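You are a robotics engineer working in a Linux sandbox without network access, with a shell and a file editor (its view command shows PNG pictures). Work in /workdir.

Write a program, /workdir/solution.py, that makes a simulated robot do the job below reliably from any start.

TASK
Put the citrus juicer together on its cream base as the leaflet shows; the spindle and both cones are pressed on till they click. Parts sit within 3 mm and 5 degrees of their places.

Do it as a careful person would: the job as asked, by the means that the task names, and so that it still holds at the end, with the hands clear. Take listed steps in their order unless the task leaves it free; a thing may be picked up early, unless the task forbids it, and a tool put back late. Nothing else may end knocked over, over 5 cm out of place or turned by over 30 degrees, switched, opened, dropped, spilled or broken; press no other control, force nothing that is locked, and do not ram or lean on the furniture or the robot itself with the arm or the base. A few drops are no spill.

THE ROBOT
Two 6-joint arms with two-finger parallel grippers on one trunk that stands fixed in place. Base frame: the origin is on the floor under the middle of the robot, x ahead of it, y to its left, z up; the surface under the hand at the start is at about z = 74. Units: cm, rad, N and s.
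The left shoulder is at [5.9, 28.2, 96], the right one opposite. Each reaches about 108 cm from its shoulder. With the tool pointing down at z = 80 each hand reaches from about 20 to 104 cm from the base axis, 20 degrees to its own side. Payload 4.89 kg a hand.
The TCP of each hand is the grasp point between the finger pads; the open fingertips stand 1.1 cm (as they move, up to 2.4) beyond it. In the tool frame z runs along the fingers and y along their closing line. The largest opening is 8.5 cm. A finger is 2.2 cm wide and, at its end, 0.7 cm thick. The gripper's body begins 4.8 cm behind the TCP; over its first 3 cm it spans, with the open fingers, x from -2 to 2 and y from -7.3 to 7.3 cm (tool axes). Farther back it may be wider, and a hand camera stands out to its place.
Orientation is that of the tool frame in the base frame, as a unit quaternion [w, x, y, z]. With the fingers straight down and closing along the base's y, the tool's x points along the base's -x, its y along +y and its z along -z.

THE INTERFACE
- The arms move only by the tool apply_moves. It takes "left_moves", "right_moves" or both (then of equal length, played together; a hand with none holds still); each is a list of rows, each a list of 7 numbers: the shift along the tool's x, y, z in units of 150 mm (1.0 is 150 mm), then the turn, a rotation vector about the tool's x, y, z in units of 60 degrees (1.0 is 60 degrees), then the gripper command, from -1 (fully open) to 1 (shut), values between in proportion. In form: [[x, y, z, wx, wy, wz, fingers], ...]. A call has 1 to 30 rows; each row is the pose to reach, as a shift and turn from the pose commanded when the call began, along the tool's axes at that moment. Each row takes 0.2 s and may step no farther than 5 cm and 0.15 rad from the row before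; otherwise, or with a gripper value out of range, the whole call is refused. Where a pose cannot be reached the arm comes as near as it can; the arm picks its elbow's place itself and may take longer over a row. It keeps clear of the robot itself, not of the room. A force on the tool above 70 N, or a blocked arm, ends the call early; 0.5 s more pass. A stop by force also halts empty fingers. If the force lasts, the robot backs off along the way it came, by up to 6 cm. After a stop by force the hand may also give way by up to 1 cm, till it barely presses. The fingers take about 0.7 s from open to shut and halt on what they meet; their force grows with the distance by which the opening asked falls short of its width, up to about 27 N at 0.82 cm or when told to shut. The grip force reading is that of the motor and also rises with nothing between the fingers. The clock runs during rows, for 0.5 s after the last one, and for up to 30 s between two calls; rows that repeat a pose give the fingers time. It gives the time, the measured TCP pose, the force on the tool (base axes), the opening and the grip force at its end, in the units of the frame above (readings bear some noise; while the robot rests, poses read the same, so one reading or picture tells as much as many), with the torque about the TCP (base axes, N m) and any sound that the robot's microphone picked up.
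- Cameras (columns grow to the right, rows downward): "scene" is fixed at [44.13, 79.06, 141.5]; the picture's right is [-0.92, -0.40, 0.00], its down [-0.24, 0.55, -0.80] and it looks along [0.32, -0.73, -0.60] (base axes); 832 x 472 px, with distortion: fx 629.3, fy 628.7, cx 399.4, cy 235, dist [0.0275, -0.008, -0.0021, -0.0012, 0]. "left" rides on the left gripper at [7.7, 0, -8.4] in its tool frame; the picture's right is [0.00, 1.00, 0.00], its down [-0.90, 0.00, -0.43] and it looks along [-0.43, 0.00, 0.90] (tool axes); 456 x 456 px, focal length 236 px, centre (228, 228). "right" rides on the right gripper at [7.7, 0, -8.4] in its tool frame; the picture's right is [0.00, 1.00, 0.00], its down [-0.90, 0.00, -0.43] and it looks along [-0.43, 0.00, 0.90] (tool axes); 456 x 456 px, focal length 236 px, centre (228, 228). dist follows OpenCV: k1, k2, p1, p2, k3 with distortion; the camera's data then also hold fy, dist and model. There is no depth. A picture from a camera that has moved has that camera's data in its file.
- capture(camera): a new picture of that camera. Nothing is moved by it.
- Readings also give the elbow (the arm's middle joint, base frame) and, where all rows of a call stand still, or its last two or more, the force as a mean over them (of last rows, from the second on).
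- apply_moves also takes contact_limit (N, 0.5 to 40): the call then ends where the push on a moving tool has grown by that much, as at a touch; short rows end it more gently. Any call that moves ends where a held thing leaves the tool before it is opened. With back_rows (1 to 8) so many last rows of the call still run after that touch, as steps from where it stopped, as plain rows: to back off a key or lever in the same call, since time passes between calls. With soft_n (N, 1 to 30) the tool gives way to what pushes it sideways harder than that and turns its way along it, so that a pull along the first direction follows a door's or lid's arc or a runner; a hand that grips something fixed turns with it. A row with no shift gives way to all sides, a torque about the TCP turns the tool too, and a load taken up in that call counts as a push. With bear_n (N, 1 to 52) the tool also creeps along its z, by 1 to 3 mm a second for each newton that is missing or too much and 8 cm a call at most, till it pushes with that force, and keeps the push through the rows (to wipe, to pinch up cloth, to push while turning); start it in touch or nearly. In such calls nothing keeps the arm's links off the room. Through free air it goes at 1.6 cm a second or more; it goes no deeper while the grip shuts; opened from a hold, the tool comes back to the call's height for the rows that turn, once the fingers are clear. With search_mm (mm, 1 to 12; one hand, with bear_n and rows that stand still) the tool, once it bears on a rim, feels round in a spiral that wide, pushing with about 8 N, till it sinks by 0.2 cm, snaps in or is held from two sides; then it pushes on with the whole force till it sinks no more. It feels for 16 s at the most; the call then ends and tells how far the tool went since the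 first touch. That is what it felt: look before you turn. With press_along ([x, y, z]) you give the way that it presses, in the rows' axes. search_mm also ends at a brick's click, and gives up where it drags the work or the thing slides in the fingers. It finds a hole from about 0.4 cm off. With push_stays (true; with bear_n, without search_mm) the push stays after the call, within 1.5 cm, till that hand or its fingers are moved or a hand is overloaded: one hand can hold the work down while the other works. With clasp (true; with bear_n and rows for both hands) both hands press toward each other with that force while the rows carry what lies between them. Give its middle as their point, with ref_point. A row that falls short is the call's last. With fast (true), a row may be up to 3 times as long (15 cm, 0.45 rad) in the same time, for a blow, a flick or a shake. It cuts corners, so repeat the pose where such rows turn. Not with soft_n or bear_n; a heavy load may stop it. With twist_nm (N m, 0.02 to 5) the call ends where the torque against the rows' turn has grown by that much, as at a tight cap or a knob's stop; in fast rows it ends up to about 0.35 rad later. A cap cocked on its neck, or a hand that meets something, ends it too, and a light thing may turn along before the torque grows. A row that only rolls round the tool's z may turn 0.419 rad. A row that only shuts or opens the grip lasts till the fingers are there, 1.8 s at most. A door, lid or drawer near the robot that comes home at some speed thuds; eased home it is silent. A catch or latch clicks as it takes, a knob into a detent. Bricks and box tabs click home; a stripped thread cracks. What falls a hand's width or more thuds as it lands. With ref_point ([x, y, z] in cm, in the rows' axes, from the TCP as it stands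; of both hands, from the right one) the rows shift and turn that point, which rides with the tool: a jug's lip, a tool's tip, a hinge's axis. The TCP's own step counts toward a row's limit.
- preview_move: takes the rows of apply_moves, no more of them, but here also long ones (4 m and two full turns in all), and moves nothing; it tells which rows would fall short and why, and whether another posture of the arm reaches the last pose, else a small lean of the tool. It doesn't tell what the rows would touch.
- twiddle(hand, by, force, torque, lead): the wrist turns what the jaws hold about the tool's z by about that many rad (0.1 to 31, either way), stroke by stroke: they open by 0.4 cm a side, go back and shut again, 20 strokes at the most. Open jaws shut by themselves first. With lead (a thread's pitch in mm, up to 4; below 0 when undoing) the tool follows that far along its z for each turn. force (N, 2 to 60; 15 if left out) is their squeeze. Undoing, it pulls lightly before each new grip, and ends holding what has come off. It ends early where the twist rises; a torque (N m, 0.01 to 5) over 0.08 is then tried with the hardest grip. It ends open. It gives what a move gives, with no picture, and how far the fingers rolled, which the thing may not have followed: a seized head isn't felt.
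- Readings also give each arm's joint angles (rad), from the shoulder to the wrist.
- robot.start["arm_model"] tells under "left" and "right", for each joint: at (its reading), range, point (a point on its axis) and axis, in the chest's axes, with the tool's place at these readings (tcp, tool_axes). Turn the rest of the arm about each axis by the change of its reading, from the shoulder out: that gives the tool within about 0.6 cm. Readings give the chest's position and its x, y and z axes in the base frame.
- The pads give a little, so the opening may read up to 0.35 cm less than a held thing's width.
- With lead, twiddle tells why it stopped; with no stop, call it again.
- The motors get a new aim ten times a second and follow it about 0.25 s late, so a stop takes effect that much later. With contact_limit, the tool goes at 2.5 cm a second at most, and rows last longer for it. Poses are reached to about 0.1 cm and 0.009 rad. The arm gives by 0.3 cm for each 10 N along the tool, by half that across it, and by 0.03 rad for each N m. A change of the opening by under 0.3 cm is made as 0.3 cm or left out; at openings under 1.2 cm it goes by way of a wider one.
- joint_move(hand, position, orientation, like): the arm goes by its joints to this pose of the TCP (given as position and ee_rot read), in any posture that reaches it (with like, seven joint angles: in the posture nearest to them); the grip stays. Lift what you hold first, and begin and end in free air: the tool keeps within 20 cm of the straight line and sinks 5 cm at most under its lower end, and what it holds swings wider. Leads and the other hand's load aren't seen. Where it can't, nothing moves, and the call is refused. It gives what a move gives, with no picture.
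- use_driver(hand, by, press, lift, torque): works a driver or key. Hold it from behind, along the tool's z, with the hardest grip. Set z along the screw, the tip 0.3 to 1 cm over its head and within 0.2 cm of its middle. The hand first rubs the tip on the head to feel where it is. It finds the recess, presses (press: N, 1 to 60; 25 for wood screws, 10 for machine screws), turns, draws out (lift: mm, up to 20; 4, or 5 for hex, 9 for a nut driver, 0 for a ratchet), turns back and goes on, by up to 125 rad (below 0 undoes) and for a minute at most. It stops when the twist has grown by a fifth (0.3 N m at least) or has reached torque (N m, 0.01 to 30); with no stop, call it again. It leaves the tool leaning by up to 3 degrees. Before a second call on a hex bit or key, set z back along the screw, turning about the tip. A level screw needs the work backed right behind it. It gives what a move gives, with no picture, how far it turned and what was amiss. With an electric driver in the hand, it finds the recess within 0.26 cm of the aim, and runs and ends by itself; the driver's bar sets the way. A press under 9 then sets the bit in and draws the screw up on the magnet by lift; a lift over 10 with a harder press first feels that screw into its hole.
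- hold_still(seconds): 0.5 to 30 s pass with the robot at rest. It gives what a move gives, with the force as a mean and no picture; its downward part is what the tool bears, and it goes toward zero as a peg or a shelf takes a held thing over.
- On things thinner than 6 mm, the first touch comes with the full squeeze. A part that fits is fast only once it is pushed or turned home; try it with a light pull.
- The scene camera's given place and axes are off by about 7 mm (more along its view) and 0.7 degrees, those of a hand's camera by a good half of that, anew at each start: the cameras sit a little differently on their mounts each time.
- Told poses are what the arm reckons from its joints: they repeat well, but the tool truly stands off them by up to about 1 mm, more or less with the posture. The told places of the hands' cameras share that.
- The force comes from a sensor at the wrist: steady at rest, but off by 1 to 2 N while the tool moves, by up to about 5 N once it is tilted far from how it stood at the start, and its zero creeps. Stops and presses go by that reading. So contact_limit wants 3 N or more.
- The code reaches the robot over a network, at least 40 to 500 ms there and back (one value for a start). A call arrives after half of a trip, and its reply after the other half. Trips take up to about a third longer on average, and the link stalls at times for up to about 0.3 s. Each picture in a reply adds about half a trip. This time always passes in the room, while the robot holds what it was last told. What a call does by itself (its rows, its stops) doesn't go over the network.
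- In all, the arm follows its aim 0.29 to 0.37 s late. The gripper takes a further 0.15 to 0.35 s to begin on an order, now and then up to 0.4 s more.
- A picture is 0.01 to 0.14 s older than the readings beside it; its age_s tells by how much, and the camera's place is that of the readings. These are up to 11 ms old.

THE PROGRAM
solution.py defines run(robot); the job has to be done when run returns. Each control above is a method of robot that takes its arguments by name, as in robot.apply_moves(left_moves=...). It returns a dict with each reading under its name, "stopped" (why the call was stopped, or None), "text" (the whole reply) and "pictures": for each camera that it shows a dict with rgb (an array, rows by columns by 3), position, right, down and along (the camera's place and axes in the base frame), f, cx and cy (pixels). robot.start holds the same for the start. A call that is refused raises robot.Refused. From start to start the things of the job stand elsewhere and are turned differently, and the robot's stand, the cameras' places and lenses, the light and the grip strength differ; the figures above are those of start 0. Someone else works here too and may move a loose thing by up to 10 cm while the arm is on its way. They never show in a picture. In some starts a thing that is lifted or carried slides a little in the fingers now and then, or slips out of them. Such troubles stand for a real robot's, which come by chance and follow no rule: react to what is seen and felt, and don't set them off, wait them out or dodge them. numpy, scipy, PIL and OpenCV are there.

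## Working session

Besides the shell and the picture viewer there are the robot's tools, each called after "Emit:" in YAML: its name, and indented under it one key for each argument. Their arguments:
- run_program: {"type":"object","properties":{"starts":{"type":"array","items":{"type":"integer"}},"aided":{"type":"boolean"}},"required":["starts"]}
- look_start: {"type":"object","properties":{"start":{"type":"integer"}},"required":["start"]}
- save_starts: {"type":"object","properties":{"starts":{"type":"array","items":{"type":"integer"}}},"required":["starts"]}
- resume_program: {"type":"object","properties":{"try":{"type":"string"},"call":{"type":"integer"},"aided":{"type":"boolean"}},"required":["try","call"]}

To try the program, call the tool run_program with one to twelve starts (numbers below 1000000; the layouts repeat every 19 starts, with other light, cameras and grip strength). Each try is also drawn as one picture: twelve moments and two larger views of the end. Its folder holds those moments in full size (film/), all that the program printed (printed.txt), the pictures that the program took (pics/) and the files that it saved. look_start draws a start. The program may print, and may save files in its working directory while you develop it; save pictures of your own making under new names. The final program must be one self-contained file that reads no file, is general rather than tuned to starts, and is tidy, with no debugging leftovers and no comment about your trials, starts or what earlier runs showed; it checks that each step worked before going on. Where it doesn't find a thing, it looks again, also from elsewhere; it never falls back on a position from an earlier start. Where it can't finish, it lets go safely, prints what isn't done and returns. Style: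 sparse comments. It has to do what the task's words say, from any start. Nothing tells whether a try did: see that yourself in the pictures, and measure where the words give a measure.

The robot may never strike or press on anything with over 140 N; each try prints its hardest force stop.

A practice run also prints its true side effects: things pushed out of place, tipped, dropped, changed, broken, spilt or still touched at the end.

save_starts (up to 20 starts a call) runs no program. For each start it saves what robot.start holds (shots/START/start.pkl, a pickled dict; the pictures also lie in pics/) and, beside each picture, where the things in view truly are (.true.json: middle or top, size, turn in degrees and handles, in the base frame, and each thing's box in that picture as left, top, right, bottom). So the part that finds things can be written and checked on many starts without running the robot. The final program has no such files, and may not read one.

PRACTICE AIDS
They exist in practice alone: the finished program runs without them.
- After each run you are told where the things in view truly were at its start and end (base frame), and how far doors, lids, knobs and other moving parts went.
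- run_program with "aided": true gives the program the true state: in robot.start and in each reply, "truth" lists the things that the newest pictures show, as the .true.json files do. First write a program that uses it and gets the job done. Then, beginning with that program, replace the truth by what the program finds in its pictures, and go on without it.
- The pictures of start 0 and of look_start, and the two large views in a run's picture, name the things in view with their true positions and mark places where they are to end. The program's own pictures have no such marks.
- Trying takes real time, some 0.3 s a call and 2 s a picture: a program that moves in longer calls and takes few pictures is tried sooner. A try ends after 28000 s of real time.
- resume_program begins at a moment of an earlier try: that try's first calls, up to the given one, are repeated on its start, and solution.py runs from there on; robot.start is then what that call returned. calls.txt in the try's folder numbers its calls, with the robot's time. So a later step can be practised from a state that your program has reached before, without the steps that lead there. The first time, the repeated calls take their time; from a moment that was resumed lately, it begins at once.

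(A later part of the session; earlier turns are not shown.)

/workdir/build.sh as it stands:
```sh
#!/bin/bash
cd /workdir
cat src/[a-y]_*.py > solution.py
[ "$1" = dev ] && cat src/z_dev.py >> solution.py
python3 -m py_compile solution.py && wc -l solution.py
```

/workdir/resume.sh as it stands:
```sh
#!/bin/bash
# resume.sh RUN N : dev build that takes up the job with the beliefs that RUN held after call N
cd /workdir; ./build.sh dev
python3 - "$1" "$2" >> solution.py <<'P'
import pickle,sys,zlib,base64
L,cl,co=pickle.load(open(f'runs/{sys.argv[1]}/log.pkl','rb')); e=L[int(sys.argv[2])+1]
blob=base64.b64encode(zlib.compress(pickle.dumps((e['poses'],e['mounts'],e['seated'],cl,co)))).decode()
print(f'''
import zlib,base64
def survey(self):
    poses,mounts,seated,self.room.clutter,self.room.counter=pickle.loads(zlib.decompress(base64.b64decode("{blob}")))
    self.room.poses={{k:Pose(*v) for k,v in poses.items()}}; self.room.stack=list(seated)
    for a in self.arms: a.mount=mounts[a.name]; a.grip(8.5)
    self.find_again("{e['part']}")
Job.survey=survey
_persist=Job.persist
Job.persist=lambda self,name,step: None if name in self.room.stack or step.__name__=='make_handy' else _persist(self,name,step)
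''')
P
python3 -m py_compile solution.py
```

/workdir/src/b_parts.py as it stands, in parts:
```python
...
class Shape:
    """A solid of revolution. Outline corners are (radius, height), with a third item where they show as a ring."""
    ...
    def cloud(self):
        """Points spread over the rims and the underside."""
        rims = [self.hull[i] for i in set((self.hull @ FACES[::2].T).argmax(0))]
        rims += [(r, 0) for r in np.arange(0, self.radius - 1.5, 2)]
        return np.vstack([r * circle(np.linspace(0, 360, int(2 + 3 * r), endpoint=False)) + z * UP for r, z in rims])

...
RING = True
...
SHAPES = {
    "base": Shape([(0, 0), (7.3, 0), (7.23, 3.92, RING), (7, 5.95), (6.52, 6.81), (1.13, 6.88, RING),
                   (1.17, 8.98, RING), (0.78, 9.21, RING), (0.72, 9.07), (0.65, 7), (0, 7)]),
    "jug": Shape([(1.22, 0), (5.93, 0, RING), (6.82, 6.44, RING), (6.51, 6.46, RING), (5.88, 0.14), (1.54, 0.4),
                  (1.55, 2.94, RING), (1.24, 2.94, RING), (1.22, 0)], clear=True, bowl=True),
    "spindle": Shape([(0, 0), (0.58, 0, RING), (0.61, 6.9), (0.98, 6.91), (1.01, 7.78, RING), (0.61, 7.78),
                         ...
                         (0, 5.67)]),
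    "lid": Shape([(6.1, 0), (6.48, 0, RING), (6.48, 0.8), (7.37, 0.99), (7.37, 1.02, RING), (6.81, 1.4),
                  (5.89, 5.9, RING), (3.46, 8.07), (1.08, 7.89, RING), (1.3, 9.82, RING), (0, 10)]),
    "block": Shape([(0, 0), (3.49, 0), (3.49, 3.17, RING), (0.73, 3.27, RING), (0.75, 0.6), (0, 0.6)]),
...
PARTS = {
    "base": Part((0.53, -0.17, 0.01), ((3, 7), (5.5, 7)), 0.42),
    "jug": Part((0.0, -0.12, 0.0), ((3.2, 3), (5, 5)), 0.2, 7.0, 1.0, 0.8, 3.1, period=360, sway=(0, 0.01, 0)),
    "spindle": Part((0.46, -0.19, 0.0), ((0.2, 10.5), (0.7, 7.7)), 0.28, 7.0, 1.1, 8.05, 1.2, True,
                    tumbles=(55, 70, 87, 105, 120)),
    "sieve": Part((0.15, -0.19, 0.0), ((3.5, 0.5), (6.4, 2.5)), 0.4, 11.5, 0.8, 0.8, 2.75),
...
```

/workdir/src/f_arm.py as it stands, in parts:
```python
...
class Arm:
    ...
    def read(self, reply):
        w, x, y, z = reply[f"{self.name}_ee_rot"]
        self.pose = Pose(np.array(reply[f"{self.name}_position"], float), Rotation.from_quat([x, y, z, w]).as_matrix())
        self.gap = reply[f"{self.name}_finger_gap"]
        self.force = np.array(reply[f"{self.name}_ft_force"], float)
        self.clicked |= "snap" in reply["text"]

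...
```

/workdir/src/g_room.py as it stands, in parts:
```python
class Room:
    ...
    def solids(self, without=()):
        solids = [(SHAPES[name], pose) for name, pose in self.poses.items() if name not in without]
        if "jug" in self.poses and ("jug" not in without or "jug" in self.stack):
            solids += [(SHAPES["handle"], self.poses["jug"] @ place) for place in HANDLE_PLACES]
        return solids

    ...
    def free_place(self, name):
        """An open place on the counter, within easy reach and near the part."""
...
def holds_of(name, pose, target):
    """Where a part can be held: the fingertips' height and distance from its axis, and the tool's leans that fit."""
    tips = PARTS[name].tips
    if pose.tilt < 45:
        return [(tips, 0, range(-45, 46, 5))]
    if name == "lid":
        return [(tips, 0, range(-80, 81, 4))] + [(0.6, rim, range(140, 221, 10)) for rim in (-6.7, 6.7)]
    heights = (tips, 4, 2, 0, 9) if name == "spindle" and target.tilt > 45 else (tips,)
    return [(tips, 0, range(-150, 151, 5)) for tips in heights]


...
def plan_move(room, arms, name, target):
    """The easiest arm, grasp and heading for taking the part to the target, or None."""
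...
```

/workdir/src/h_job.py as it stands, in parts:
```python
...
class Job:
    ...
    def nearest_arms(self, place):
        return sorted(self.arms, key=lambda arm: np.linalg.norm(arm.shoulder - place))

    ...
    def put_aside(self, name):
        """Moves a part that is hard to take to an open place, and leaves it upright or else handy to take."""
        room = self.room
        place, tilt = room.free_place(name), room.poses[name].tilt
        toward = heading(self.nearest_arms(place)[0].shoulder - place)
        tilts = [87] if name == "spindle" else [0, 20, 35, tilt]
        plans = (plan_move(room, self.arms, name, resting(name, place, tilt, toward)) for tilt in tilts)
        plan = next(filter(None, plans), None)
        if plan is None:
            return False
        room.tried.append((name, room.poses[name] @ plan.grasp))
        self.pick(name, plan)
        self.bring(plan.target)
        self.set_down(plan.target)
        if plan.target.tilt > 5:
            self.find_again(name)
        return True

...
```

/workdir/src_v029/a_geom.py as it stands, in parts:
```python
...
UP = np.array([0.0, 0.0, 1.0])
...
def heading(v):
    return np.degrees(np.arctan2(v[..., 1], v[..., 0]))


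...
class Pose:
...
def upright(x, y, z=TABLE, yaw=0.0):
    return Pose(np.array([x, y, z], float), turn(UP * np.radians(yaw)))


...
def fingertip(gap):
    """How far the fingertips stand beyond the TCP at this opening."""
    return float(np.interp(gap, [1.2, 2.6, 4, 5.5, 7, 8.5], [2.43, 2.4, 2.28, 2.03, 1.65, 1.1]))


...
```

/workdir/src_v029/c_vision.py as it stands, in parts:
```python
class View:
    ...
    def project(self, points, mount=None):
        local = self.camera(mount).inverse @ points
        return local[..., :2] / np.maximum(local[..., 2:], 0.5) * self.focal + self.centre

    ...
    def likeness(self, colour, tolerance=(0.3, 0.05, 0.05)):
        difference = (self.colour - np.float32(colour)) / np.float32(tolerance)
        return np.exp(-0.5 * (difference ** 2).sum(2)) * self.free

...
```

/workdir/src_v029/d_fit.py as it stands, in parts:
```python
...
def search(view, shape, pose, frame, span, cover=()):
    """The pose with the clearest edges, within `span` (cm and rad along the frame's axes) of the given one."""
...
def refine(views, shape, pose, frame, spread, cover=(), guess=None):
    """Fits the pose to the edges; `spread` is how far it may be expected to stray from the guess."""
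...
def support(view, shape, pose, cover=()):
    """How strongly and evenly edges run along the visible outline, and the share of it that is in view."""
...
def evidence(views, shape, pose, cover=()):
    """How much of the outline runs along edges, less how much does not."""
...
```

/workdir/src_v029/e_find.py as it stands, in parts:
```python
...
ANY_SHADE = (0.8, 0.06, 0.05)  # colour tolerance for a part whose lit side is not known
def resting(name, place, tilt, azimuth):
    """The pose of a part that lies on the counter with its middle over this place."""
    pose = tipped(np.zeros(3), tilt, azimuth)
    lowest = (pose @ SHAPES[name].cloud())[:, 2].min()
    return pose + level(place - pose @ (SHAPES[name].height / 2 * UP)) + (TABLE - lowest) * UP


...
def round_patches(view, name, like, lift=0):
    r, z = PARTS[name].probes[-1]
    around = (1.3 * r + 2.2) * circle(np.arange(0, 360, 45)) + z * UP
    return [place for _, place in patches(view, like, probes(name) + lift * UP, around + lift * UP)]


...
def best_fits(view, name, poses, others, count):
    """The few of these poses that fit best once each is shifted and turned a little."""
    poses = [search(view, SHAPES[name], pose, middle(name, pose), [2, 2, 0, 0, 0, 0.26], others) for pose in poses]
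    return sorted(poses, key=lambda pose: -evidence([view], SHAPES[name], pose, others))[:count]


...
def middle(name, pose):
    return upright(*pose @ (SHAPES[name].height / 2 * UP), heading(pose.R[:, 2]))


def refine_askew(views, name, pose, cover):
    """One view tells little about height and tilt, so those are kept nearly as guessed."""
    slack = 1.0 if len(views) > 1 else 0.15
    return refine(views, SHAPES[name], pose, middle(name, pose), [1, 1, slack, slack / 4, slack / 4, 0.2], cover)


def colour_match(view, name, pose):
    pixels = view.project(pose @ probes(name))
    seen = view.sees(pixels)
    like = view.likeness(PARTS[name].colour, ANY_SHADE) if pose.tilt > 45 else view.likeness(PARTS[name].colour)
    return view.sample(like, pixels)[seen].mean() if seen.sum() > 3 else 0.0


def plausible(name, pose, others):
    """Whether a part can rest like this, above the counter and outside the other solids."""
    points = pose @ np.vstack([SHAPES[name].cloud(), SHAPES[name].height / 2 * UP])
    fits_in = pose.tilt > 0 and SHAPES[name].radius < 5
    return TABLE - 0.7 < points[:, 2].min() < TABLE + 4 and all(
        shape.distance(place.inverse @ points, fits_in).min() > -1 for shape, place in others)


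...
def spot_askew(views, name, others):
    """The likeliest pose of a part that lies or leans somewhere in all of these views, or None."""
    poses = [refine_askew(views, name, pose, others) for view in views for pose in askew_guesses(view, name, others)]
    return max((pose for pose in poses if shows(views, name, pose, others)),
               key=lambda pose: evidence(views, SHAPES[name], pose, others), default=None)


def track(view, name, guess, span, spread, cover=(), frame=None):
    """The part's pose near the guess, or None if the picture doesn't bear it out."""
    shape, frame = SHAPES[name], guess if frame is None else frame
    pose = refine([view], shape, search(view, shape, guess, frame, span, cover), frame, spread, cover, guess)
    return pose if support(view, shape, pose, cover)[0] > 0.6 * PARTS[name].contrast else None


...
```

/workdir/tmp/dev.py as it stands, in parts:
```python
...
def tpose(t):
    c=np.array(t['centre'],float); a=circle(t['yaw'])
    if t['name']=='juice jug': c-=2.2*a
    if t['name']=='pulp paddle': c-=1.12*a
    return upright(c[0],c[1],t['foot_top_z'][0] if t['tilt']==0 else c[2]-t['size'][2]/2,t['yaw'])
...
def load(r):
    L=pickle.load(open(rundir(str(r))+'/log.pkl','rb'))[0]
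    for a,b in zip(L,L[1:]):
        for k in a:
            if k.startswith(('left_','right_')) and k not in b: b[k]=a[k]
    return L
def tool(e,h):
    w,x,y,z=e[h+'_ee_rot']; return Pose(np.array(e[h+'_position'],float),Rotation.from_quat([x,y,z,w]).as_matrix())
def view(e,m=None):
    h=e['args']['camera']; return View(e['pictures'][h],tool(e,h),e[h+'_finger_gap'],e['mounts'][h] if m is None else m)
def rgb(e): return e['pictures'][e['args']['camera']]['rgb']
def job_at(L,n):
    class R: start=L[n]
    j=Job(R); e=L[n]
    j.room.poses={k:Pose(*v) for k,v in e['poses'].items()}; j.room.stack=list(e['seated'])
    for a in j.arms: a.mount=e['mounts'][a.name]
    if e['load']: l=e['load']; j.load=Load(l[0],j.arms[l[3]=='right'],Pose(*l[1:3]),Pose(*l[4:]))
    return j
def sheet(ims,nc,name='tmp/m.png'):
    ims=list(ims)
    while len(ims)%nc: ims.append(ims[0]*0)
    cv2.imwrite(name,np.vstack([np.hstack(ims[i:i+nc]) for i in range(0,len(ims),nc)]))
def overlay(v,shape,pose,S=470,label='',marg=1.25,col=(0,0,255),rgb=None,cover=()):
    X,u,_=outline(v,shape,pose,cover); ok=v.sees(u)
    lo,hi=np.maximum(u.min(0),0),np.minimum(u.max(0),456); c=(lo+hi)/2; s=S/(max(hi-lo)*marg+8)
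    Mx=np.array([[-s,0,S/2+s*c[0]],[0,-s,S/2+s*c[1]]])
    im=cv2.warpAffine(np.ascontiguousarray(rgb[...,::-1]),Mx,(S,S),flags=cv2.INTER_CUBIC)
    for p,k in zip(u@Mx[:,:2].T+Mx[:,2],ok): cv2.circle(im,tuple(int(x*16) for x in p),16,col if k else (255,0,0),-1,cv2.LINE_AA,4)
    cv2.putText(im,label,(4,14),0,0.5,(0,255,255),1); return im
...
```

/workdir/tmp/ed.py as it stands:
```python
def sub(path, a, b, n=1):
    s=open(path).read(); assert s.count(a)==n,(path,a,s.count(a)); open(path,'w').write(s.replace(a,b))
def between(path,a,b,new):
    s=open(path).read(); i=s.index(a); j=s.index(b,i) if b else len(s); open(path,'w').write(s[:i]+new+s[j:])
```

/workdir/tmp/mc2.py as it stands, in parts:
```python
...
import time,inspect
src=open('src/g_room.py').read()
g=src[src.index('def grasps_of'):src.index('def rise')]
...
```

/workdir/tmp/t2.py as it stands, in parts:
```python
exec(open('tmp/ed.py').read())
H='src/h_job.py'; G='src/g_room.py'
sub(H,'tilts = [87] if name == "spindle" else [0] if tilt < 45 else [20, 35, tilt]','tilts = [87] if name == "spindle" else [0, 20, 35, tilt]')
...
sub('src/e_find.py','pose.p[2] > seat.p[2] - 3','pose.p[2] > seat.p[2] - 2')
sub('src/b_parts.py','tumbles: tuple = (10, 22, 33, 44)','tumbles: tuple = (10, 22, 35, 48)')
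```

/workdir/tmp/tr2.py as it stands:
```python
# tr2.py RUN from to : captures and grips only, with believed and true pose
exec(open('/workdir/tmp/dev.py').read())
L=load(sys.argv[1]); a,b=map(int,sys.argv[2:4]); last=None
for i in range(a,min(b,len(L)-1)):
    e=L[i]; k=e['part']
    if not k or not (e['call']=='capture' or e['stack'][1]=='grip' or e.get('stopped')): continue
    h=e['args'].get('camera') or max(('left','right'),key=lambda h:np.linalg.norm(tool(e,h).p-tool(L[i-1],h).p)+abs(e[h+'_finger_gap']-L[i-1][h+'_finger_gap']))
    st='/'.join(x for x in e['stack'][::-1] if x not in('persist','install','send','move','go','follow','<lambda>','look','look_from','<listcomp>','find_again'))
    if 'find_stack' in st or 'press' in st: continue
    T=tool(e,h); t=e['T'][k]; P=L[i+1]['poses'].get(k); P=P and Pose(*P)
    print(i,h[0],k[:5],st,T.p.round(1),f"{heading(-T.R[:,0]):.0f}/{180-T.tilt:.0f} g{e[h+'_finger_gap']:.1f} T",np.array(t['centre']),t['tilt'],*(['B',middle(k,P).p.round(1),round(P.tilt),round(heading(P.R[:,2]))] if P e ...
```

View /workdir/runs/031_start83/film.png

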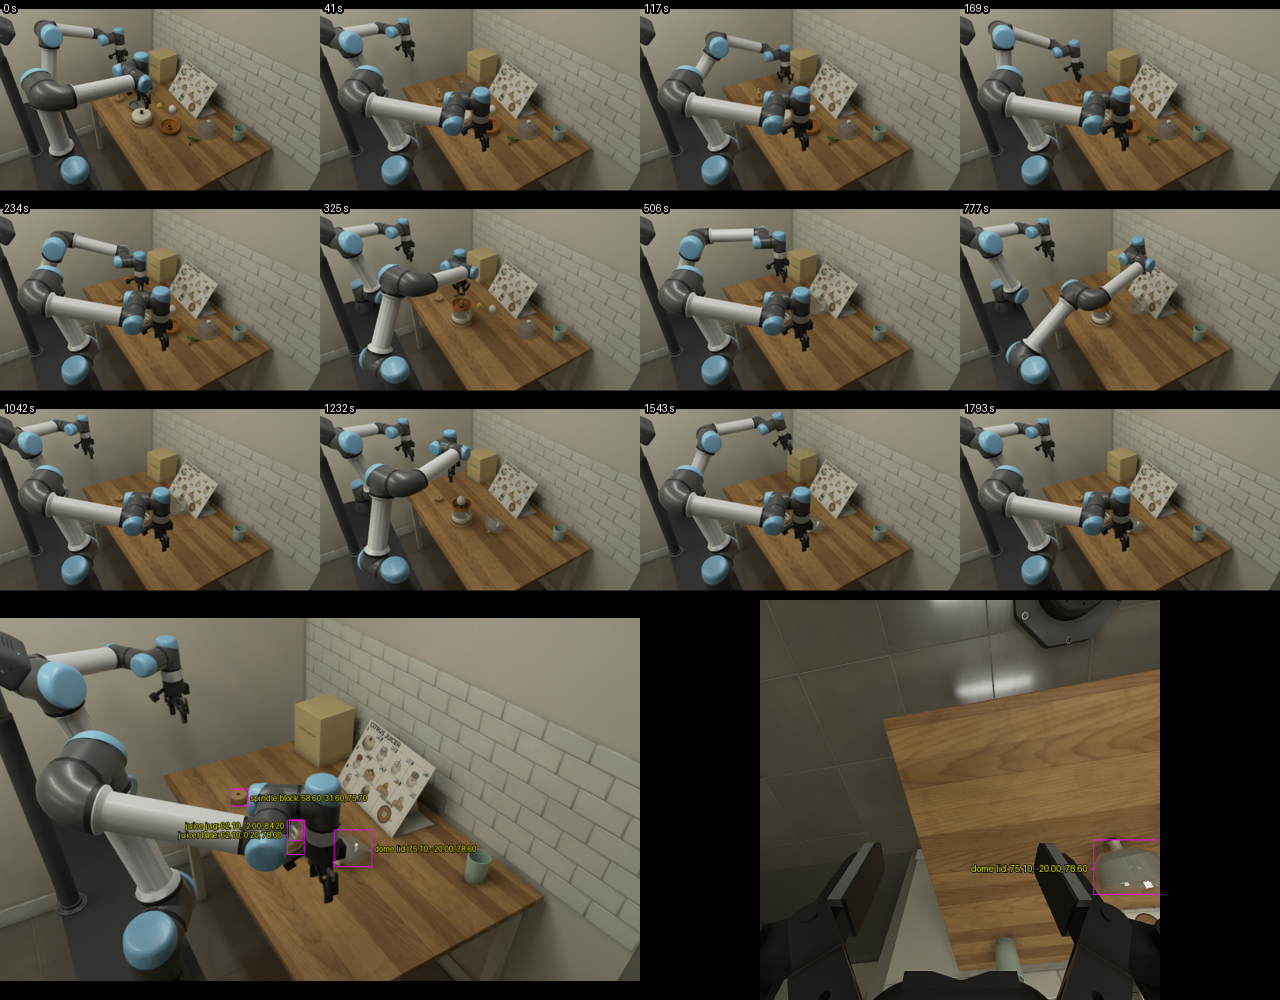

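```bash
cd /workdir && cat tmp/dev.py tmp/pl.py && cat > tmp/q1.py <<'P'
exec(open('/workdir/tmp/dev.py').read())
L=load('031_start83')
import time
truth=Pose(*L[127]['poses']['lid'])
for n in (143,145,179,184):
    j=job_at(L,n); v=view(L,n) if view.__code__.co_argcount==2 else None
P
```

```text
import pickle,glob,numpy as np,cv2,sys,os,re
os.chdir('/workdir')
for f in sorted(glob.glob('src/[a-y]_*.py')): exec(compile(open(f).read(),f,'exec'))
np.set_printoptions(precision=2,suppress=True,linewidth=160)
NAME={'juicer base':'base','juice jug':'jug','fine sieve':'sieve','pulp basket':'basket','pulp paddle':'paddle','dome lid':'lid','drive spindle':'spindle','small cone':'small cone','large cone':'large cone','spindle block':'block'}
def tpose(t):
    c=np.array(t['centre'],float); a=circle(t['yaw'])
    if t['name']=='juice jug': c-=2.2*a
    if t['name']=='pulp paddle': c-=1.12*a
    return upright(c[0],c[1],t['foot_top_z'][0] if t['tilt']==0 else c[2]-t['size'][2]/2,t['yaw'])
def rundir(r):
    return r if os.path.isdir(r) else sorted(glob.glob(f'runs/*_start{r}'))[-1] if '_' not in str(r) else 'runs/'+r
def load(r):
    L=pickle.load(open(rundir(str(r))+'/log.pkl','rb'))[0]
    for a,b in zip(L,L[1:]):
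        for k in a:
            if k.startswith(('left_','right_')) and k not in b: b[k]=a[k]
    return L
def tool(e,h):
    w,x,y,z=e[h+'_ee_rot']; return Pose(np.array(e[h+'_position'],float),Rotation.from_quat([x,y,z,w]).as_matrix())
def view(e,m=None):
    h=e['args']['camera']; return View(e['pictures'][h],tool(e,h),e[h+'_finger_gap'],e['mounts'][h] if m is None else m)
def rgb(e): return e['pictures'][e['args']['camera']]['rgb']
def job_at(L,n):
    class R: start=L[n]
    j=Job(R); e=L[n]
    j.room.poses={k:Pose(*v) for k,v in e['poses'].items()}; j.room.stack=list(e['seated'])
    for a in j.arms: a.mount=e['mounts'][a.name]
    if e['load']: l=e['load']; j.load=Load(l[0],j.arms[l[3]=='right'],Pose(*l[1:3]),Pose(*l[4:]))
    return j
def sheet(ims,nc,name='tmp/m.png'):
    ims=list(ims)
    while len(ims)%nc: ims.append(ims[0]*0)
    cv2.imwrite(name,np.vstack([np.hstack(ims[i:i+nc]) for i in range(0,len(ims),nc)]))
def overlay(v,shape,pose,S=470,label='',marg=1.25,col=(0,0,255),rgb=None,cover=()):
    X,u,_=outline(v,shape,pose,cover); ok=v.sees(u)
    lo,hi=np.maximum(u.min(0),0),np.minimum(u.max(0),456); c=(lo+hi)/2; s=S/(max(hi-lo)*marg+8)
    Mx=np.array([[-s,0,S/2+s*c[0]],[0,-s,S/2+s*c[1]]])
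    im=cv2.warpAffine(np.ascontiguousarray(rgb[...,::-1]),Mx,(S,S),flags=cv2.INTER_CUBIC)
    for p,k in zip(u@Mx[:,:2].T+Mx[:,2],ok): cv2.circle(im,tuple(int(x*16) for x in p),16,col if k else (255,0,0),-1,cv2.LINE_AA,4)
    cv2.putText(im,label,(4,14),0,0.5,(0,255,255),1); return im
def extra(e): return [l[:90] for l in e['text'].split('\n') if l and not l.startswith(('t:','left_','right_','chest','left j','right j'))]
# pl.py RUN n... : pictures with the believed pose of the current part
exec(open('/workdir/tmp/dev.py').read())
L=load(sys.argv[1]); ims=[]
for i in map(int,sys.argv[2:]):
    e=L[i]; k=e['part'] or 'lid'; v=view(e); P=Pose(*L[i+1]['poses'][k]); print(i,support(v,SHAPES[k],P))
    ims.append(overlay(v,SHAPES[k],P,S=450,rgb=rgb(e),label=str(i)))
sheet(ims,min(3,len(ims)))
```

```bash
cd /workdir && cat > tmp/q1.py <<'P'
exec(open('/workdir/tmp/dev.py').read())
L=load('031_start83')
import time
P=Pose(*L[127]['poses']['lid'])+np.array([-0.6,0,0]); ims=[]
for n in (143,145,148,179,184,212):
    j=job_at(L,n); v=view(L[n]); oth=j.room.solids(('lid',))
    Q=best_fits(v,'lid',[P],oth,1)[0]; Q=refine_askew([v],'lid',Q,oth)
    like=v.likeness(PARTS['lid'].colour,ANY_SHADE)
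    print(n,middle('lid',Q).p,round(Q.tilt),round(heading(Q.R[:,2])),np.array(support(v,SHAPES['lid'],Q,oth)),round(colour_match(v,'lid',Q),2),plausible('lid',Q,oth),round(evidence([v],SHAPES['lid'],Q,oth)),[p[:2].tolist() for p in round_patches(v,'lid',like)])
    ims.append(overlay(v,SHAPES['lid'],Q,S=400,rgb=rgb(L[n]),label=str(n)))
sheet(ims,3)
P
timeout 300 python3 tmp/q1.py
```

```text
143 [ 75.28 -20.51  78.55] 142 -158 [0.18 0.97] 0.9 True -8 [[76.0, -19.5], [99.5, -3.5], [108.0, -63.0], [78.5, -63.0], [76.0, -63.0]]
145 [ 75.21 -20.35  78.56] 141 -161 [0.23 1.  ] 0.89 True 7 [[77.0, -18.5], [110.0, -62.5], [100.0, 2.0], [100.0, 14.5], [99.5, -14.5]]
148 [ 75.15 -20.04  78.55] 143 -168 [0.23 1.  ] 0.85 True 10 [[76.0, -20.0], [101.0, -64.5], [54.5, -65.0], [117.5, -43.5], [117.5, -15.0]]
179 [ 75.56 -20.11  78.58] 141 -160 [0.16 0.85] 0.92 True -13 [[78.0, -19.5], [106.5, -65.0], [102.0, -17.0], [110.0, -67.0], [100.5, -3.0]]
184 [ 75.23 -20.42  78.54] 141 -160 [0.16 1.  ] 0.7 True -16 [[76.0, -19.5], [99.0, 4.0], [102.0, 11.0], [95.0, 0.5], [90.5, -66.5]]
212 [ 75.47 -20.47  78.56] 142 -160 [0.21 1.  ] 0.85 True 3 [[76.0, -20.5], [102.0, -18.0], [100.0, -17.0], [117.5, -28.0], [117.0, -26.0]]
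```

View /workdir/tmp/m.png

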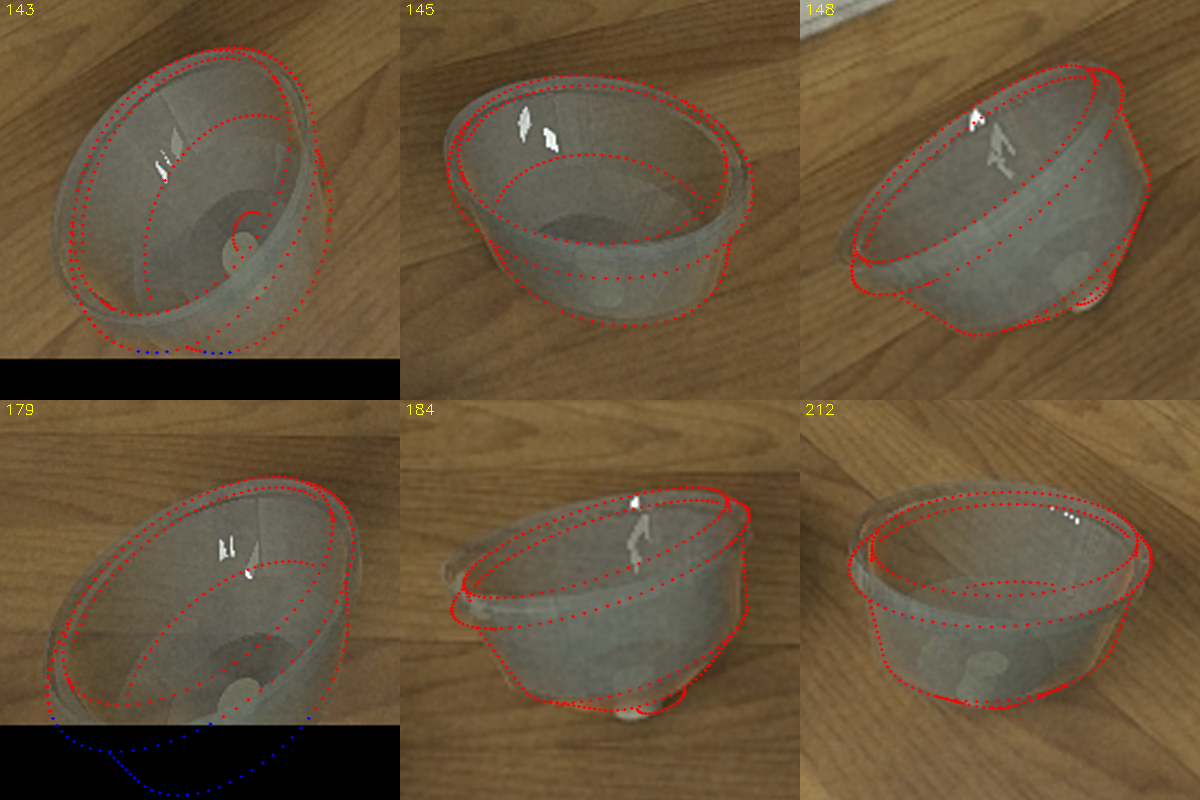

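```bash
cd /workdir && cat > tmp/q2.py <<'P'
exec(open('/workdir/tmp/dev.py').read())
L=load('031_start83'); ims=[]
def crop(e,P,S=600):
    v=view(e); u=v.project(P@SHAPES['lid'].cloud()); lo,hi=np.maximum(u.min(0),0),np.minimum(u.max(0),456); c=(lo+hi)/2; s=S/(max(hi-lo)*1.15+8)
    Mx=np.array([[-s,0,S/2+s*c[0]],[0,-s,S/2+s*c[1]]])
    im=cv2.warpAffine(np.ascontiguousarray(rgb(e)[...,::-1]),Mx,(S,S),flags=cv2.INTER_CUBIC).astype(float)
    return np.clip((im-50)*2.4,0,255).astype(np.uint8)
P=Pose(*L[127]['poses']['lid'])
ims=[crop(L[n],P) for n in (184,148)]
P=Pose(*L[111]['poses']['lid'])
ims+=[crop(L[n],P) for n in (110,115)]
sheet(ims,2)
P
timeout 300 python3 tmp/q2.py
```

```text
(no output)
```

View /workdir/tmp/m.png

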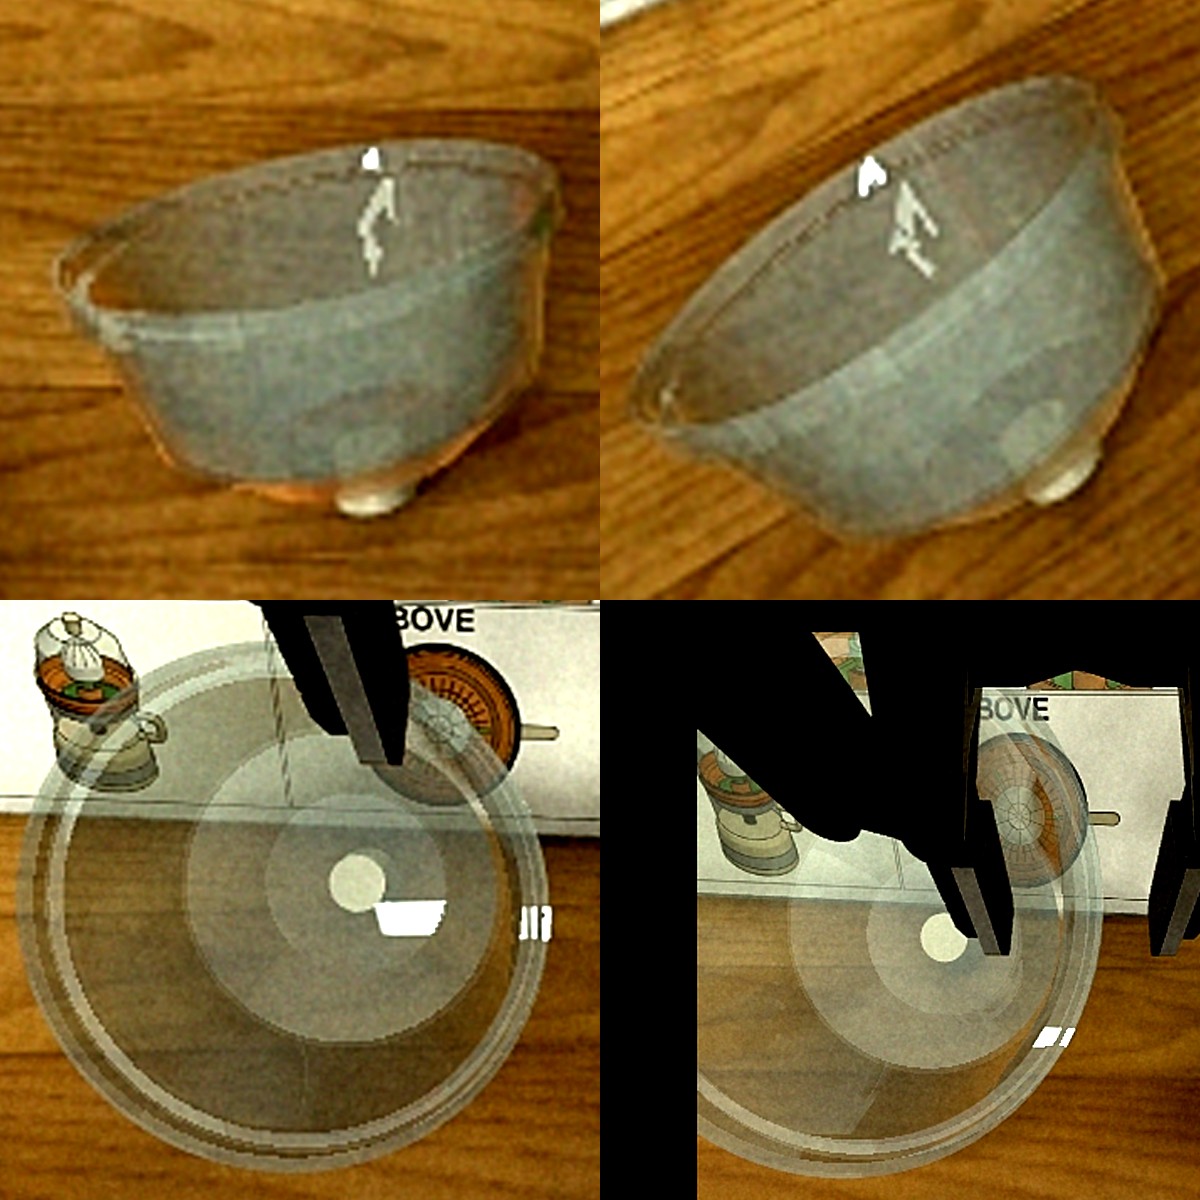

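```bash
cd /workdir && cat > tmp/q3.py <<'P'
exec(open('/workdir/tmp/dev.py').read())
L=load('031_start83')
old=SHAPES['lid']
top=[(6.81, 1.4),(5.89, 5.9, RING), (3.46, 8.07), (1.08, 7.89, RING), (1.3, 9.82, RING), (0, 10)]
cands={'old':old,
 'A':Shape([(7.1,0),(7.37,0),(7.37,1.02,RING)]+top),
 'B':Shape([(7.1,0),(7.37,0,RING),(7.37,1.02,RING)]+top),
 'C':Shape([(7.1,0),(7.37,0,RING),(7.37,1.02)]+top)}
ims=[]
for key,S in cands.items():
    SHAPES['lid']=S; out=[]
    for n in (110,112,115,143,145,148,179,184,212):
        P=Pose(*L[127]['poses']['lid'])+np.array([-0.6,0,0]) if n>130 else Pose(*L[111]['poses']['lid'])
        j=job_at(L,n); v=view(L[n]); oth=j.room.solids(('lid',))
        Q=best_fits(v,'lid',[P],oth,1)[0]; Q=refine_askew([v],'lid',Q,oth)
        out.append(f"{support(v,S,Q,oth)[0]:.2f}/{heading(Q.R[:,2]):.0f}")
        if key=='B' and n in (110,143,145,148,184,212): ims.append(overlay(v,S,Q,S=400,rgb=rgb(L[n]),label=str(n)))
    print(key,*out)
sheet(ims,3)
P
timeout 300 python3 tmp/q3.py
```

```text
old 0.36/1 0.33/1 0.24/-0 0.18/-158 0.23/-161 0.23/-168 0.16/-160 0.16/-160 0.21/-160
A 0.37/-2 0.37/-11 0.31/1 0.21/-161 0.14/-154 0.39/-172 0.37/-172 0.20/-158 0.34/-171
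B 0.36/-1 0.35/-10 0.31/1 0.19/-161 0.20/-162 0.38/-172 0.37/-172 0.18/-159 0.36/-171
C 0.28/2 0.30/3 0.35/1 0.19/-166 0.42/-172 0.51/-172 0.38/-172 0.47/-172 0.42/-172
```

View /workdir/tmp/m.png

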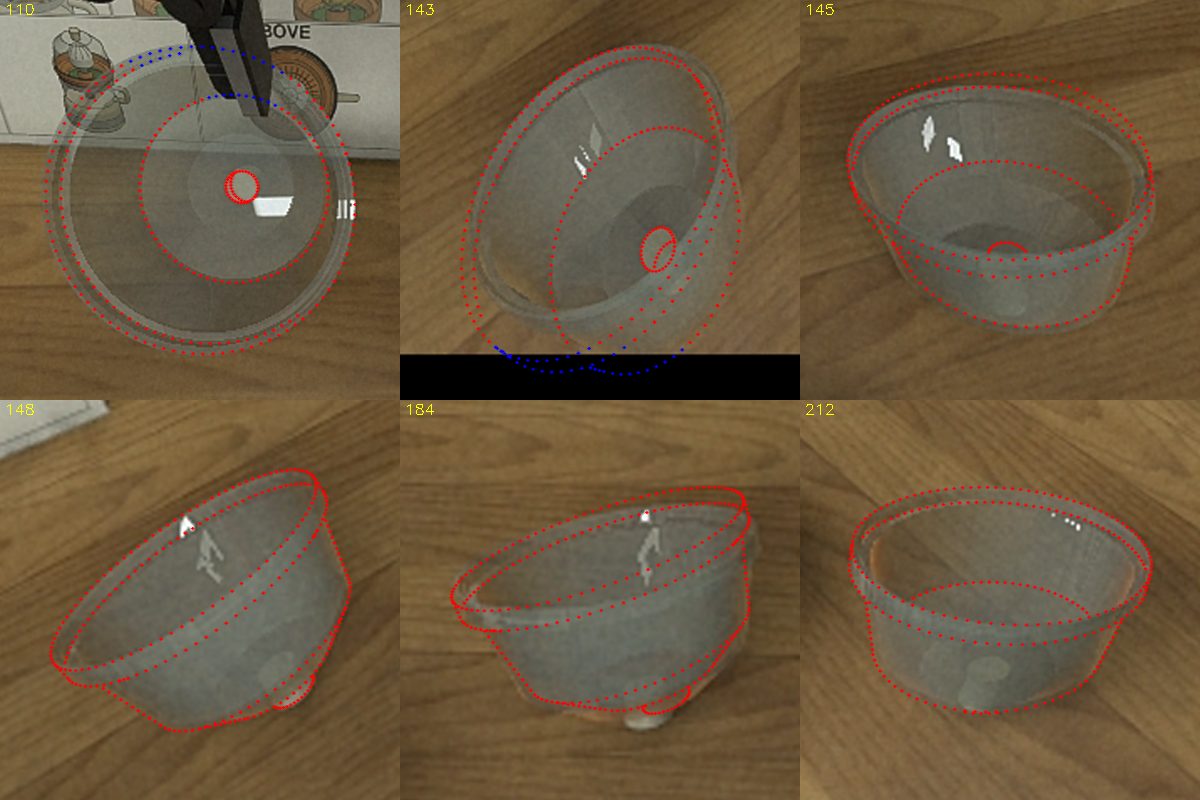

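```bash
cd /workdir && nproc && cat > tmp/q4.py <<'P'
exec(open('/workdir/tmp/dev.py').read())
from multiprocessing import Pool
top=[(6.81, 1.4),(5.89, 5.9, RING), (3.46, 8.07), (1.08, 7.89, RING), (1.3, 9.82, RING), (0, 10)]
cands={'old':SHAPES['lid'],
 'A':Shape([(7.1,0),(7.37,0),(7.37,1.02,RING)]+top),
 'C':Shape([(7.1,0),(7.37,0,RING),(7.37,1.02)]+top)}
def work(r):
    L=load(r); res=[]
    for n,e in enumerate(L[:-1]):
        if e['call']!='capture' or 'lid' not in e['T']: continue
        kind='survey' if 'survey' in e['stack'] else next((k for k in('sight','bring','inspect') if k in e['stack'] and e['part']=='lid'),None)
        t=e['T']['lid']
        if not kind or t['tilt']>3: continue
        m=L[-1]['mounts'][e['args']['camera']]
        v=view(e,m); T=tpose(t); T=upright(*np.array(t['centre'])[:2],t['centre'][2]-5.0)
        j=job_at(L,n); oth=j.room.solids(('lid',)) if kind!='bring' else ()
        if support(v,cands['old'],T,oth)[1]<0.6: continue
        row=[]
        for key,S in cands.items():
            SHAPES['lid']=S
            if kind=='bring':
                pads=upright(*v.tool @ ((fingertip(v.gap) - 0.8) * UP), heading(v.tool.R[:, 1]) - 90); sw=np.array(PARTS['lid'].sway)
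                P=track(v,'lid',v.tool@j.load.held-0.9*UP,[0,0,1.6,*4*sw],[0.07,0.05,1,*sw],frame=pads) or T+9
            else:
                sp=[0.7,0.7,0.05,0,0,0] if kind!='inspect' else [0.1,0.1,0.4,0.03,0.03,0]
                P=refine([v],S,search(v,S,T,T,[0.5,0.5,0,0,0,0],oth),T,sp,oth,T)
            d=middle('lid',P).p-np.array(t['centre'])
            row.append([support(v,S,P,oth)[0],*d,P.tilt])
        res.append((kind,row))
    return res
with Pool(4) as p: R=sum(p.map(work,sorted(glob.glob('runs/02[89]_start*'))),[])
for kind in ('survey','sight','bring','inspect'):
    A=np.array([r for k,r in R if k==kind]); print(kind,len(A))
    for i,key in enumerate(cands):
        a=A[:,i]; print('  ',key,'sup',np.percentile(a[:,0],[0,10,50]),'dxy rms',np.hypot(a[:,1],a[:,2]).mean().round(3),np.hypot(a[:,1],a[:,2]).max().round(2),'dz',a[:,3].mean().round(2),a[:,3].std().round(2),'tilt',a[:,4].mean().round(2),a[:,4].max().round(2))
P
OMP_NUM_THREADS=1 timeout 550 python3 tmp/q4.py
```

```text
2
survey 116
   old sup [0.34 0.54 0.6 ] dxy rms 0.133 0.3 dz 0.0 0.0 tilt 0.0 0.0
   A sup [0.34 0.55 0.6 ] dxy rms 0.124 0.29 dz -0.0 0.0 tilt 0.0 0.0
   C sup [0.33 0.53 0.58] dxy rms 0.126 0.29 dz -0.01 0.0 tilt 0.0 0.0
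sight 72
   old sup [0.44 0.51 0.57] dxy rms 0.099 0.28 dz -0.01 0.02 tilt 0.0 0.0
   A sup [0.43 0.5  0.57] dxy rms 0.098 0.28 dz -0.01 0.02 tilt 0.0 0.0
   C sup [0.41 0.5  0.56] dxy rms 0.098 0.28 dz -0.01 0.02 tilt 0.0 0.0
bring 21
   old sup [0.39 0.45 0.52] dxy rms 0.089 0.14 dz -0.0 0.07 tilt 0.41 1.83
   A sup [0.42 0.47 0.53] dxy rms 0.088 0.14 dz -0.01 0.07 tilt 0.4 1.84
   C sup [0.41 0.46 0.52] dxy rms 0.089 0.14 dz -0.01 0.07 tilt 0.4 1.84
inspect 22
   old sup [0.45 0.5  0.54] dxy rms 0.095 0.19 dz -0.02 0.06 tilt 0.19 0.41
   A sup [0.43 0.5  0.54] dxy rms 0.096 0.19 dz -0.02 0.06 tilt 0.18 0.37
   C sup [0.42 0.5  0.54] dxy rms 0.096 0.19 dz -0.02 0.06 tilt 0.18 0.38
```

```bash
cd /workdir && python3 - <<'P'
exec(open('tmp/ed.py').read())
sub('src/b_parts.py','''Shape([(6.1, 0), (6.48, 0, RING), (6.48, 0.8), (7.37, 0.99), (7.37, 1.02, RING), (6.81, 1.4),
                  (5.89, 5.9, RING), (3.46, 8.07), (1.08, 7.89, RING), (1.3, 9.82, RING), (0, 10)]),''','''Shape([(7.1, 0), (7.37, 0, RING), (7.37, 1.02), (6.81, 1.4), (5.89, 5.9, RING), (3.46, 8.07),
                  (1.08, 7.89, RING), (1.3, 9.82, RING), (0, 10)]),''')
sub('src/g_room.py','for rim in (-6.7, 6.7)','for rim in (-6.9, 6.9)')
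P
cat > tmp/q5.py <<'P'
exec(open('/workdir/tmp/dev.py').read())
import time
L=load('031_start83')
for n in (143,145,148,179,184,212):
    j=job_at(L,n); v=view(L[n]); oth=j.room.solids(('lid',)); t=time.time()
    Q=spot_askew([v],'lid',oth)
    print(n,Q and (middle('lid',Q).p,round(Q.tilt),round(heading(Q.R[:,2])),np.array(support(v,SHAPES['lid'],Q,oth))),round(time.time()-t))
P
timeout 500 python3 tmp/q5.py
```

```text
143 (array([ 75.09, -19.9 ,  78.56]), 141, -172, array([0.35, 0.96])) 20
145 (array([ 75.09, -19.9 ,  78.56]), 141, -172, array([0.42, 1.  ])) 21
148 (array([ 75.03, -19.9 ,  78.59]), 141, -172, array([0.51, 1.  ])) 13
179 None 21
184 (array([ 75.03, -19.92,  78.6 ]), 141, -172, array([0.47, 1.  ])) 13
212 (array([ 75.11, -19.98,  78.59]), 140, -172, array([0.42, 1.  ])) 17
```

```bash
cd /workdir && ./resume.sh 029_start83 258
```

```text
1480 solution.py
```

Emit:
resume_program:
  try: "029_start83"
  call: 258
  aided: true

```text
start 83: the program ran to its end; ended at 2673 s after 622 calls; force stops 0; side effects: none; picture: runs/032_start83/film.png
truly, at the start (base frame, cm): juicer base middle [62.1, 0.2, 78.6], turned 87.0 degrees; juice jug middle [84.3, 34.5, 77.2], turned 92.0 degrees; fine sieve middle [67.2, 17.4, 75.2], turned -98.0 degrees; pulp basket middle [75.0, -17.1, 75.7], turned 11.0 degrees; pulp paddle middle [79.9, -35.0, 75.6], turned -150.0 degrees; dome lid middle [95.5, -32.5, 79.0], turned 92.0 degrees; drive spindle middle [58.6, 31.6, 80.0], turned -60.0 degrees; small cone middle [82.1, 8.2, 75.8], turned -139.0 degrees; large cone middle [88.1, -0.8, 76.8], turned -23.0 degrees; spindle block middle [58.6, 31.6, 75.7], turned -60.0 degrees
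truly, at the end (base frame, cm): juicer base middle [62.1, 0.2, 78.6], turned 87.0 degrees; juice jug middle [62.1, -2.0, 84.2], turned -90.0 degrees; fine sieve middle [62.2, 0.3, 86.7], turned -118.0 degrees; pulp basket middle [62.1, 0.2, 88.0], turned 31.0 degrees; pulp paddle middle [62.1, -0.8, 88.7], turned -89.0 degrees; dome lid middle [74.7, -19.5, 78.6], turned 34.0 degrees; large cone middle [62.1, 0.2, 93.4], turned -13.0 degrees; spindle block middle [58.6, 31.6, 75.7], turned -60.0 degrees
Stopped: the lid would not go on. Not put on: lid.
```

```bash
cd /workdir && cat runs/032_start83/printed.txt && timeout 200 python3 tmp/tr2.py 032_start83 0 640 | grep -E 'grip|bring|STOP' | head -30
```

```text
Stopped: the lid would not go on. Not put on: lid.
23 r lid put_on/put_aside/pick/grip [ 92.   -6.1 105.9] 66/25 g4.3 T [91.9 -6.  78.6] 141 B [91.9 -5.9 78.5] 141 -2 
32 r lid put_on/put_aside/pick/grip [ 89.  -12.7  83.3] -2/9 g1.1 T [92.4 -6.3 78.6] 141 B [91.9 -5.9 78.5] 141 -2 
37 r lid put_on/put_aside/bring [ 73.9 -13.4  85.8] -142/9 g1.0 T [ 74.7 -20.3  80.4] 140 B [ 76.  -20.5  81. ] 141 -142 
39 r lid put_on/put_aside/set_down/lower [ 74.  -13.4  84. ] -142/9 g1.0 T [ 74.7 -20.3  78.6] 140 B [ 76.  -20.5  81. ] 141 -142 STOP
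41 r lid put_on/put_aside/set_down/lower [ 73.9 -13.4  83.9] -142/9 g1.0 T [ 74.7 -20.3  78.6] 140 B [ 76.  -20.5  81. ] 141 -142 STOP
44 r lid put_on/put_aside/set_down/lower [ 74.  -13.4  83.9] -142/9 g1.0 T [ 74.8 -20.4  78.6] 140 B [ 76.  -20.5  81. ] 141 -142 STOP
47 r lid put_on/put_aside/set_down/lower [ 74.  -13.4  83.9] -142/9 g1.0 T [ 74.9 -20.3  78.6] 139 B [ 76.  -20.5  81. ] 141 -142 STOP
50 r lid put_on/put_aside/set_down/lower [ 73.8 -13.2  83.8] -142/10 g1.0 T [ 74.6 -20.3  78.6] 139 B [ 76.  -20.5  78.6] 141 -142 STOP
51 r lid put_on/put_aside/set_down/release/grip [ 73.8 -13.2  83.8] -142/10 g2.5 T [ 74.6 -20.6  78.6] 141 B [ 76.  -20.5  78.6] 141 -142 
67 r lid put_on/put_aside/find/grip [ 80.4 -16.9 108. ] 55/15 g8.5 T [ 74.6 -20.6  78.6] 141 
76 r lid put_on/put_aside/pick/grip [ 74.6 -20.6  95.9] 92/0 g4.4 T [ 74.6 -20.6  78.6] 141 B [ 74.7 -20.5  78.5] 141 -162 
85 r lid put_on/put_aside/pick/grip [ 74.7 -13.2  83. ] 18/1 g1.1 T [ 74.5 -20.4  78.6] 141 B [ 74.6 -20.5  78.6] 141 -162 
89 r lid put_on/put_aside/bring [ 75.6 -12.2  85.5] 18/1 g1.1 T [ 75.2 -19.3  80.9] 141 B [ 75.5 -19.5  80.2] 142 -162 
91 r lid put_on/put_aside/set_down/lower [ 75.8 -12.2  83.2] 18/1 g1.1 T [ 75.3 -19.4  78.6] 139 B [ 75.5 -19.5  78.6] 141 -162 STOP
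92 r lid put_on/put_aside/set_down/release/grip [ 75.8 -12.2  83.2] 18/1 g2.6 T [ 75.2 -19.3  78.6] 140 B [ 75.5 -19.5  78.6] 141 -162 
107 r lid put_on/put_aside/find/grip [ 80.5 -23.  108. ] -35/15 g8.5 T [ 75.2 -19.3  78.6] 140 
116 r lid put_on/put_aside/pick/grip [ 75.2 -19.2  95.9] 23/0 g4.3 T [ 75.2 -19.3  78.6] 140 B [ 75.2 -19.3  78.5] 140 -165 
125 r lid put_on/put_aside/pick/grip [ 79.2 -25.3  83. ] 15/0 g1.0 T [ 74.6 -19.9  78.6] 140 B [ 75.1 -19.3  78.6] 140 -165 
129 r lid put_on/put_aside/bring [ 79.9 -25.3  85.5] 18/1 g1.0 T [ 75.  -20.3  80.7] 140 B [ 75.5 -19.4  81.1] 140 -163 
131 r lid put_on/put_aside/set_down/lower [ 79.9 -25.3  83.5] 18/1 g1.0 T [ 74.9 -20.4  78.6] 139 B [ 75.5 -19.5  78.5] 140 -162 STOP
132 r lid put_on/put_aside/set_down/release/grip [ 79.9 -25.3  83.5] 18/1 g2.5 T [ 75.  -20.7  78.6] 141 B [ 75.5 -19.5  78.5] 140 -162 
147 r lid put_on/put_aside/find/grip [ 83.9 -10.  108.1] 20/15 g8.5 T [ 75.  -20.7  78.6] 141 
156 r lid put_on/put_aside/pick/grip [ 75.  -20.7  96. ] 57/0 g4.3 T [ 75.  -20.7  78.6] 141 B [ 75.  -20.7  78.5] 141 -154 
165 r lid put_on/put_aside/pick/grip [ 74.1 -13.4  83.1] 25/1 g1.1 T [ 74.7 -20.6  78.6] 140 B [ 75.  -20.7  78.6] 141 -154 
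169 r lid put_on/put_aside/bring [ 75.2 -12.5  86.1] 22/4 g1.1 T [ 75.1 -19.3  80.9] 140 B [ 75.4 -19.1  80.6] 140 -167 
171 r lid put_on/put_aside/set_down/lower [ 75.2 -12.5  83.2] 22/1 g1.1 T [ 75.2 -19.6  78.6] 141 B [ 75.5 -19.5  78.6] 141 -162 STOP
172 r lid put_on/put_aside/set_down/release/grip [ 75.2 -12.5  83.2] 22/1 g2.6 T [ 75.2 -19.4  78.6] 141 B [ 75.5 -19.5  78.6] 141 -162 
187 r lid put_on/put_aside/find/grip [ 80.6 -17.1 107.8] 55/15 g8.5 T [ 75.2 -19.4  78.6] 141 
194 r lid put_on/put_aside/pick/grip [ 75.2 -19.4  96. ] 93/0 g4.3 T [ 75.2 -19.4  78.6] 141 B [ 75.2 -19.4  78.5] 141 -159 
203 r lid put_on/put_aside/pick/grip [ 79.9 -24.9  83. ] 22/1 g1.1 T [ 74.7 -19.9  78.6] 140 B [ 75.2 -19.3  78.6] 141 -159 
```

```bash
cd /workdir && cat > tmp/q6.py <<'P'
exec(open('/workdir/tmp/dev.py').read())
L=load('032_start83'); j=job_at(L,76); room=j.room
place=room.free_place('lid'); toward=heading(j.nearest_arms(place)[0].shoulder-place); print(place,toward)
def show(t):
    p=plan_move(room,j.arms,'lid',resting('lid',place,t,toward))
    if p: a=room.poses['lid']@p.grasp; b=p.target@p.grasp; print(' ',t,round(p.cost),p.arm.name,p.grasp.p,'lean',round(180-a.tilt),round(180-b.tilt),'az',round(heading(p.target.R[:,2])))
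    else: print(' ',t,None)
    return p
print(141)
for t in (0,20,35,48,107): p=show(t)
for az in (toward,toward+40,toward+90,toward+180):
    room.poses['lid']=resting('lid',place,107,az); print(107,round(az))
    for t in (0,20,35,48): show(t)
P
timeout 500 python3 tmp/q6.py
```

```text
[ 75.5 -19.5  74. ] -162.06110613747325
141
  0 None
  20 None
  35 None
  48 None
  107 71 right [-1.04 -6.9   0.08] lean 1 33 az -132
107 -162
  0 55 right [-1.26  0.   10.85] lean 55 52 az 0
  20 47 right [-1.26  0.   10.85] lean 55 32 az 168
  35 42 right [-1.26  0.   10.85] lean 55 17 az -172
  48 38 right [-1.26  0.   10.85] lean 55 4 az -162
107 -122
  0 55 right [-1.11  0.   10.99] lean 63 44 az 0
  20 49 right [-1.11  0.   10.99] lean 63 24 az 8
  35 44 right [-1.11  0.   10.99] lean 63 9 az 8
  48 40 right [-1.26  0.   10.85] lean 55 4 az -162
107 -72
  0 52 right [-1.11  0.   10.99] lean 63 44 az 0
  20 45 right [-1.11  0.   10.99] lean 63 24 az 8
  35 40 right [-1.11  0.   10.99] lean 63 9 az 8
  48 43 right [-1.26  0.   10.85] lean 55 4 az -162
107 18
  0 None
  20 None
  35 None
  48 None
```

```bash
cd /workdir && python3 - <<'P'
exec(open('tmp/ed.py').read())
sub('src/h_job.py','''        tilts = [87] if name == "spindle" else [0, 20, 35, tilt]
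''','''        halfway = [rest for rest in PARTS[name].tumbles if 90 < rest < tilt - 15]
        tilts = [87] if name == "spindle" else [0, 20, 35, *halfway, tilt]
''')
P
./resume.sh 032_start83 75
```

```text
1481 solution.py
```

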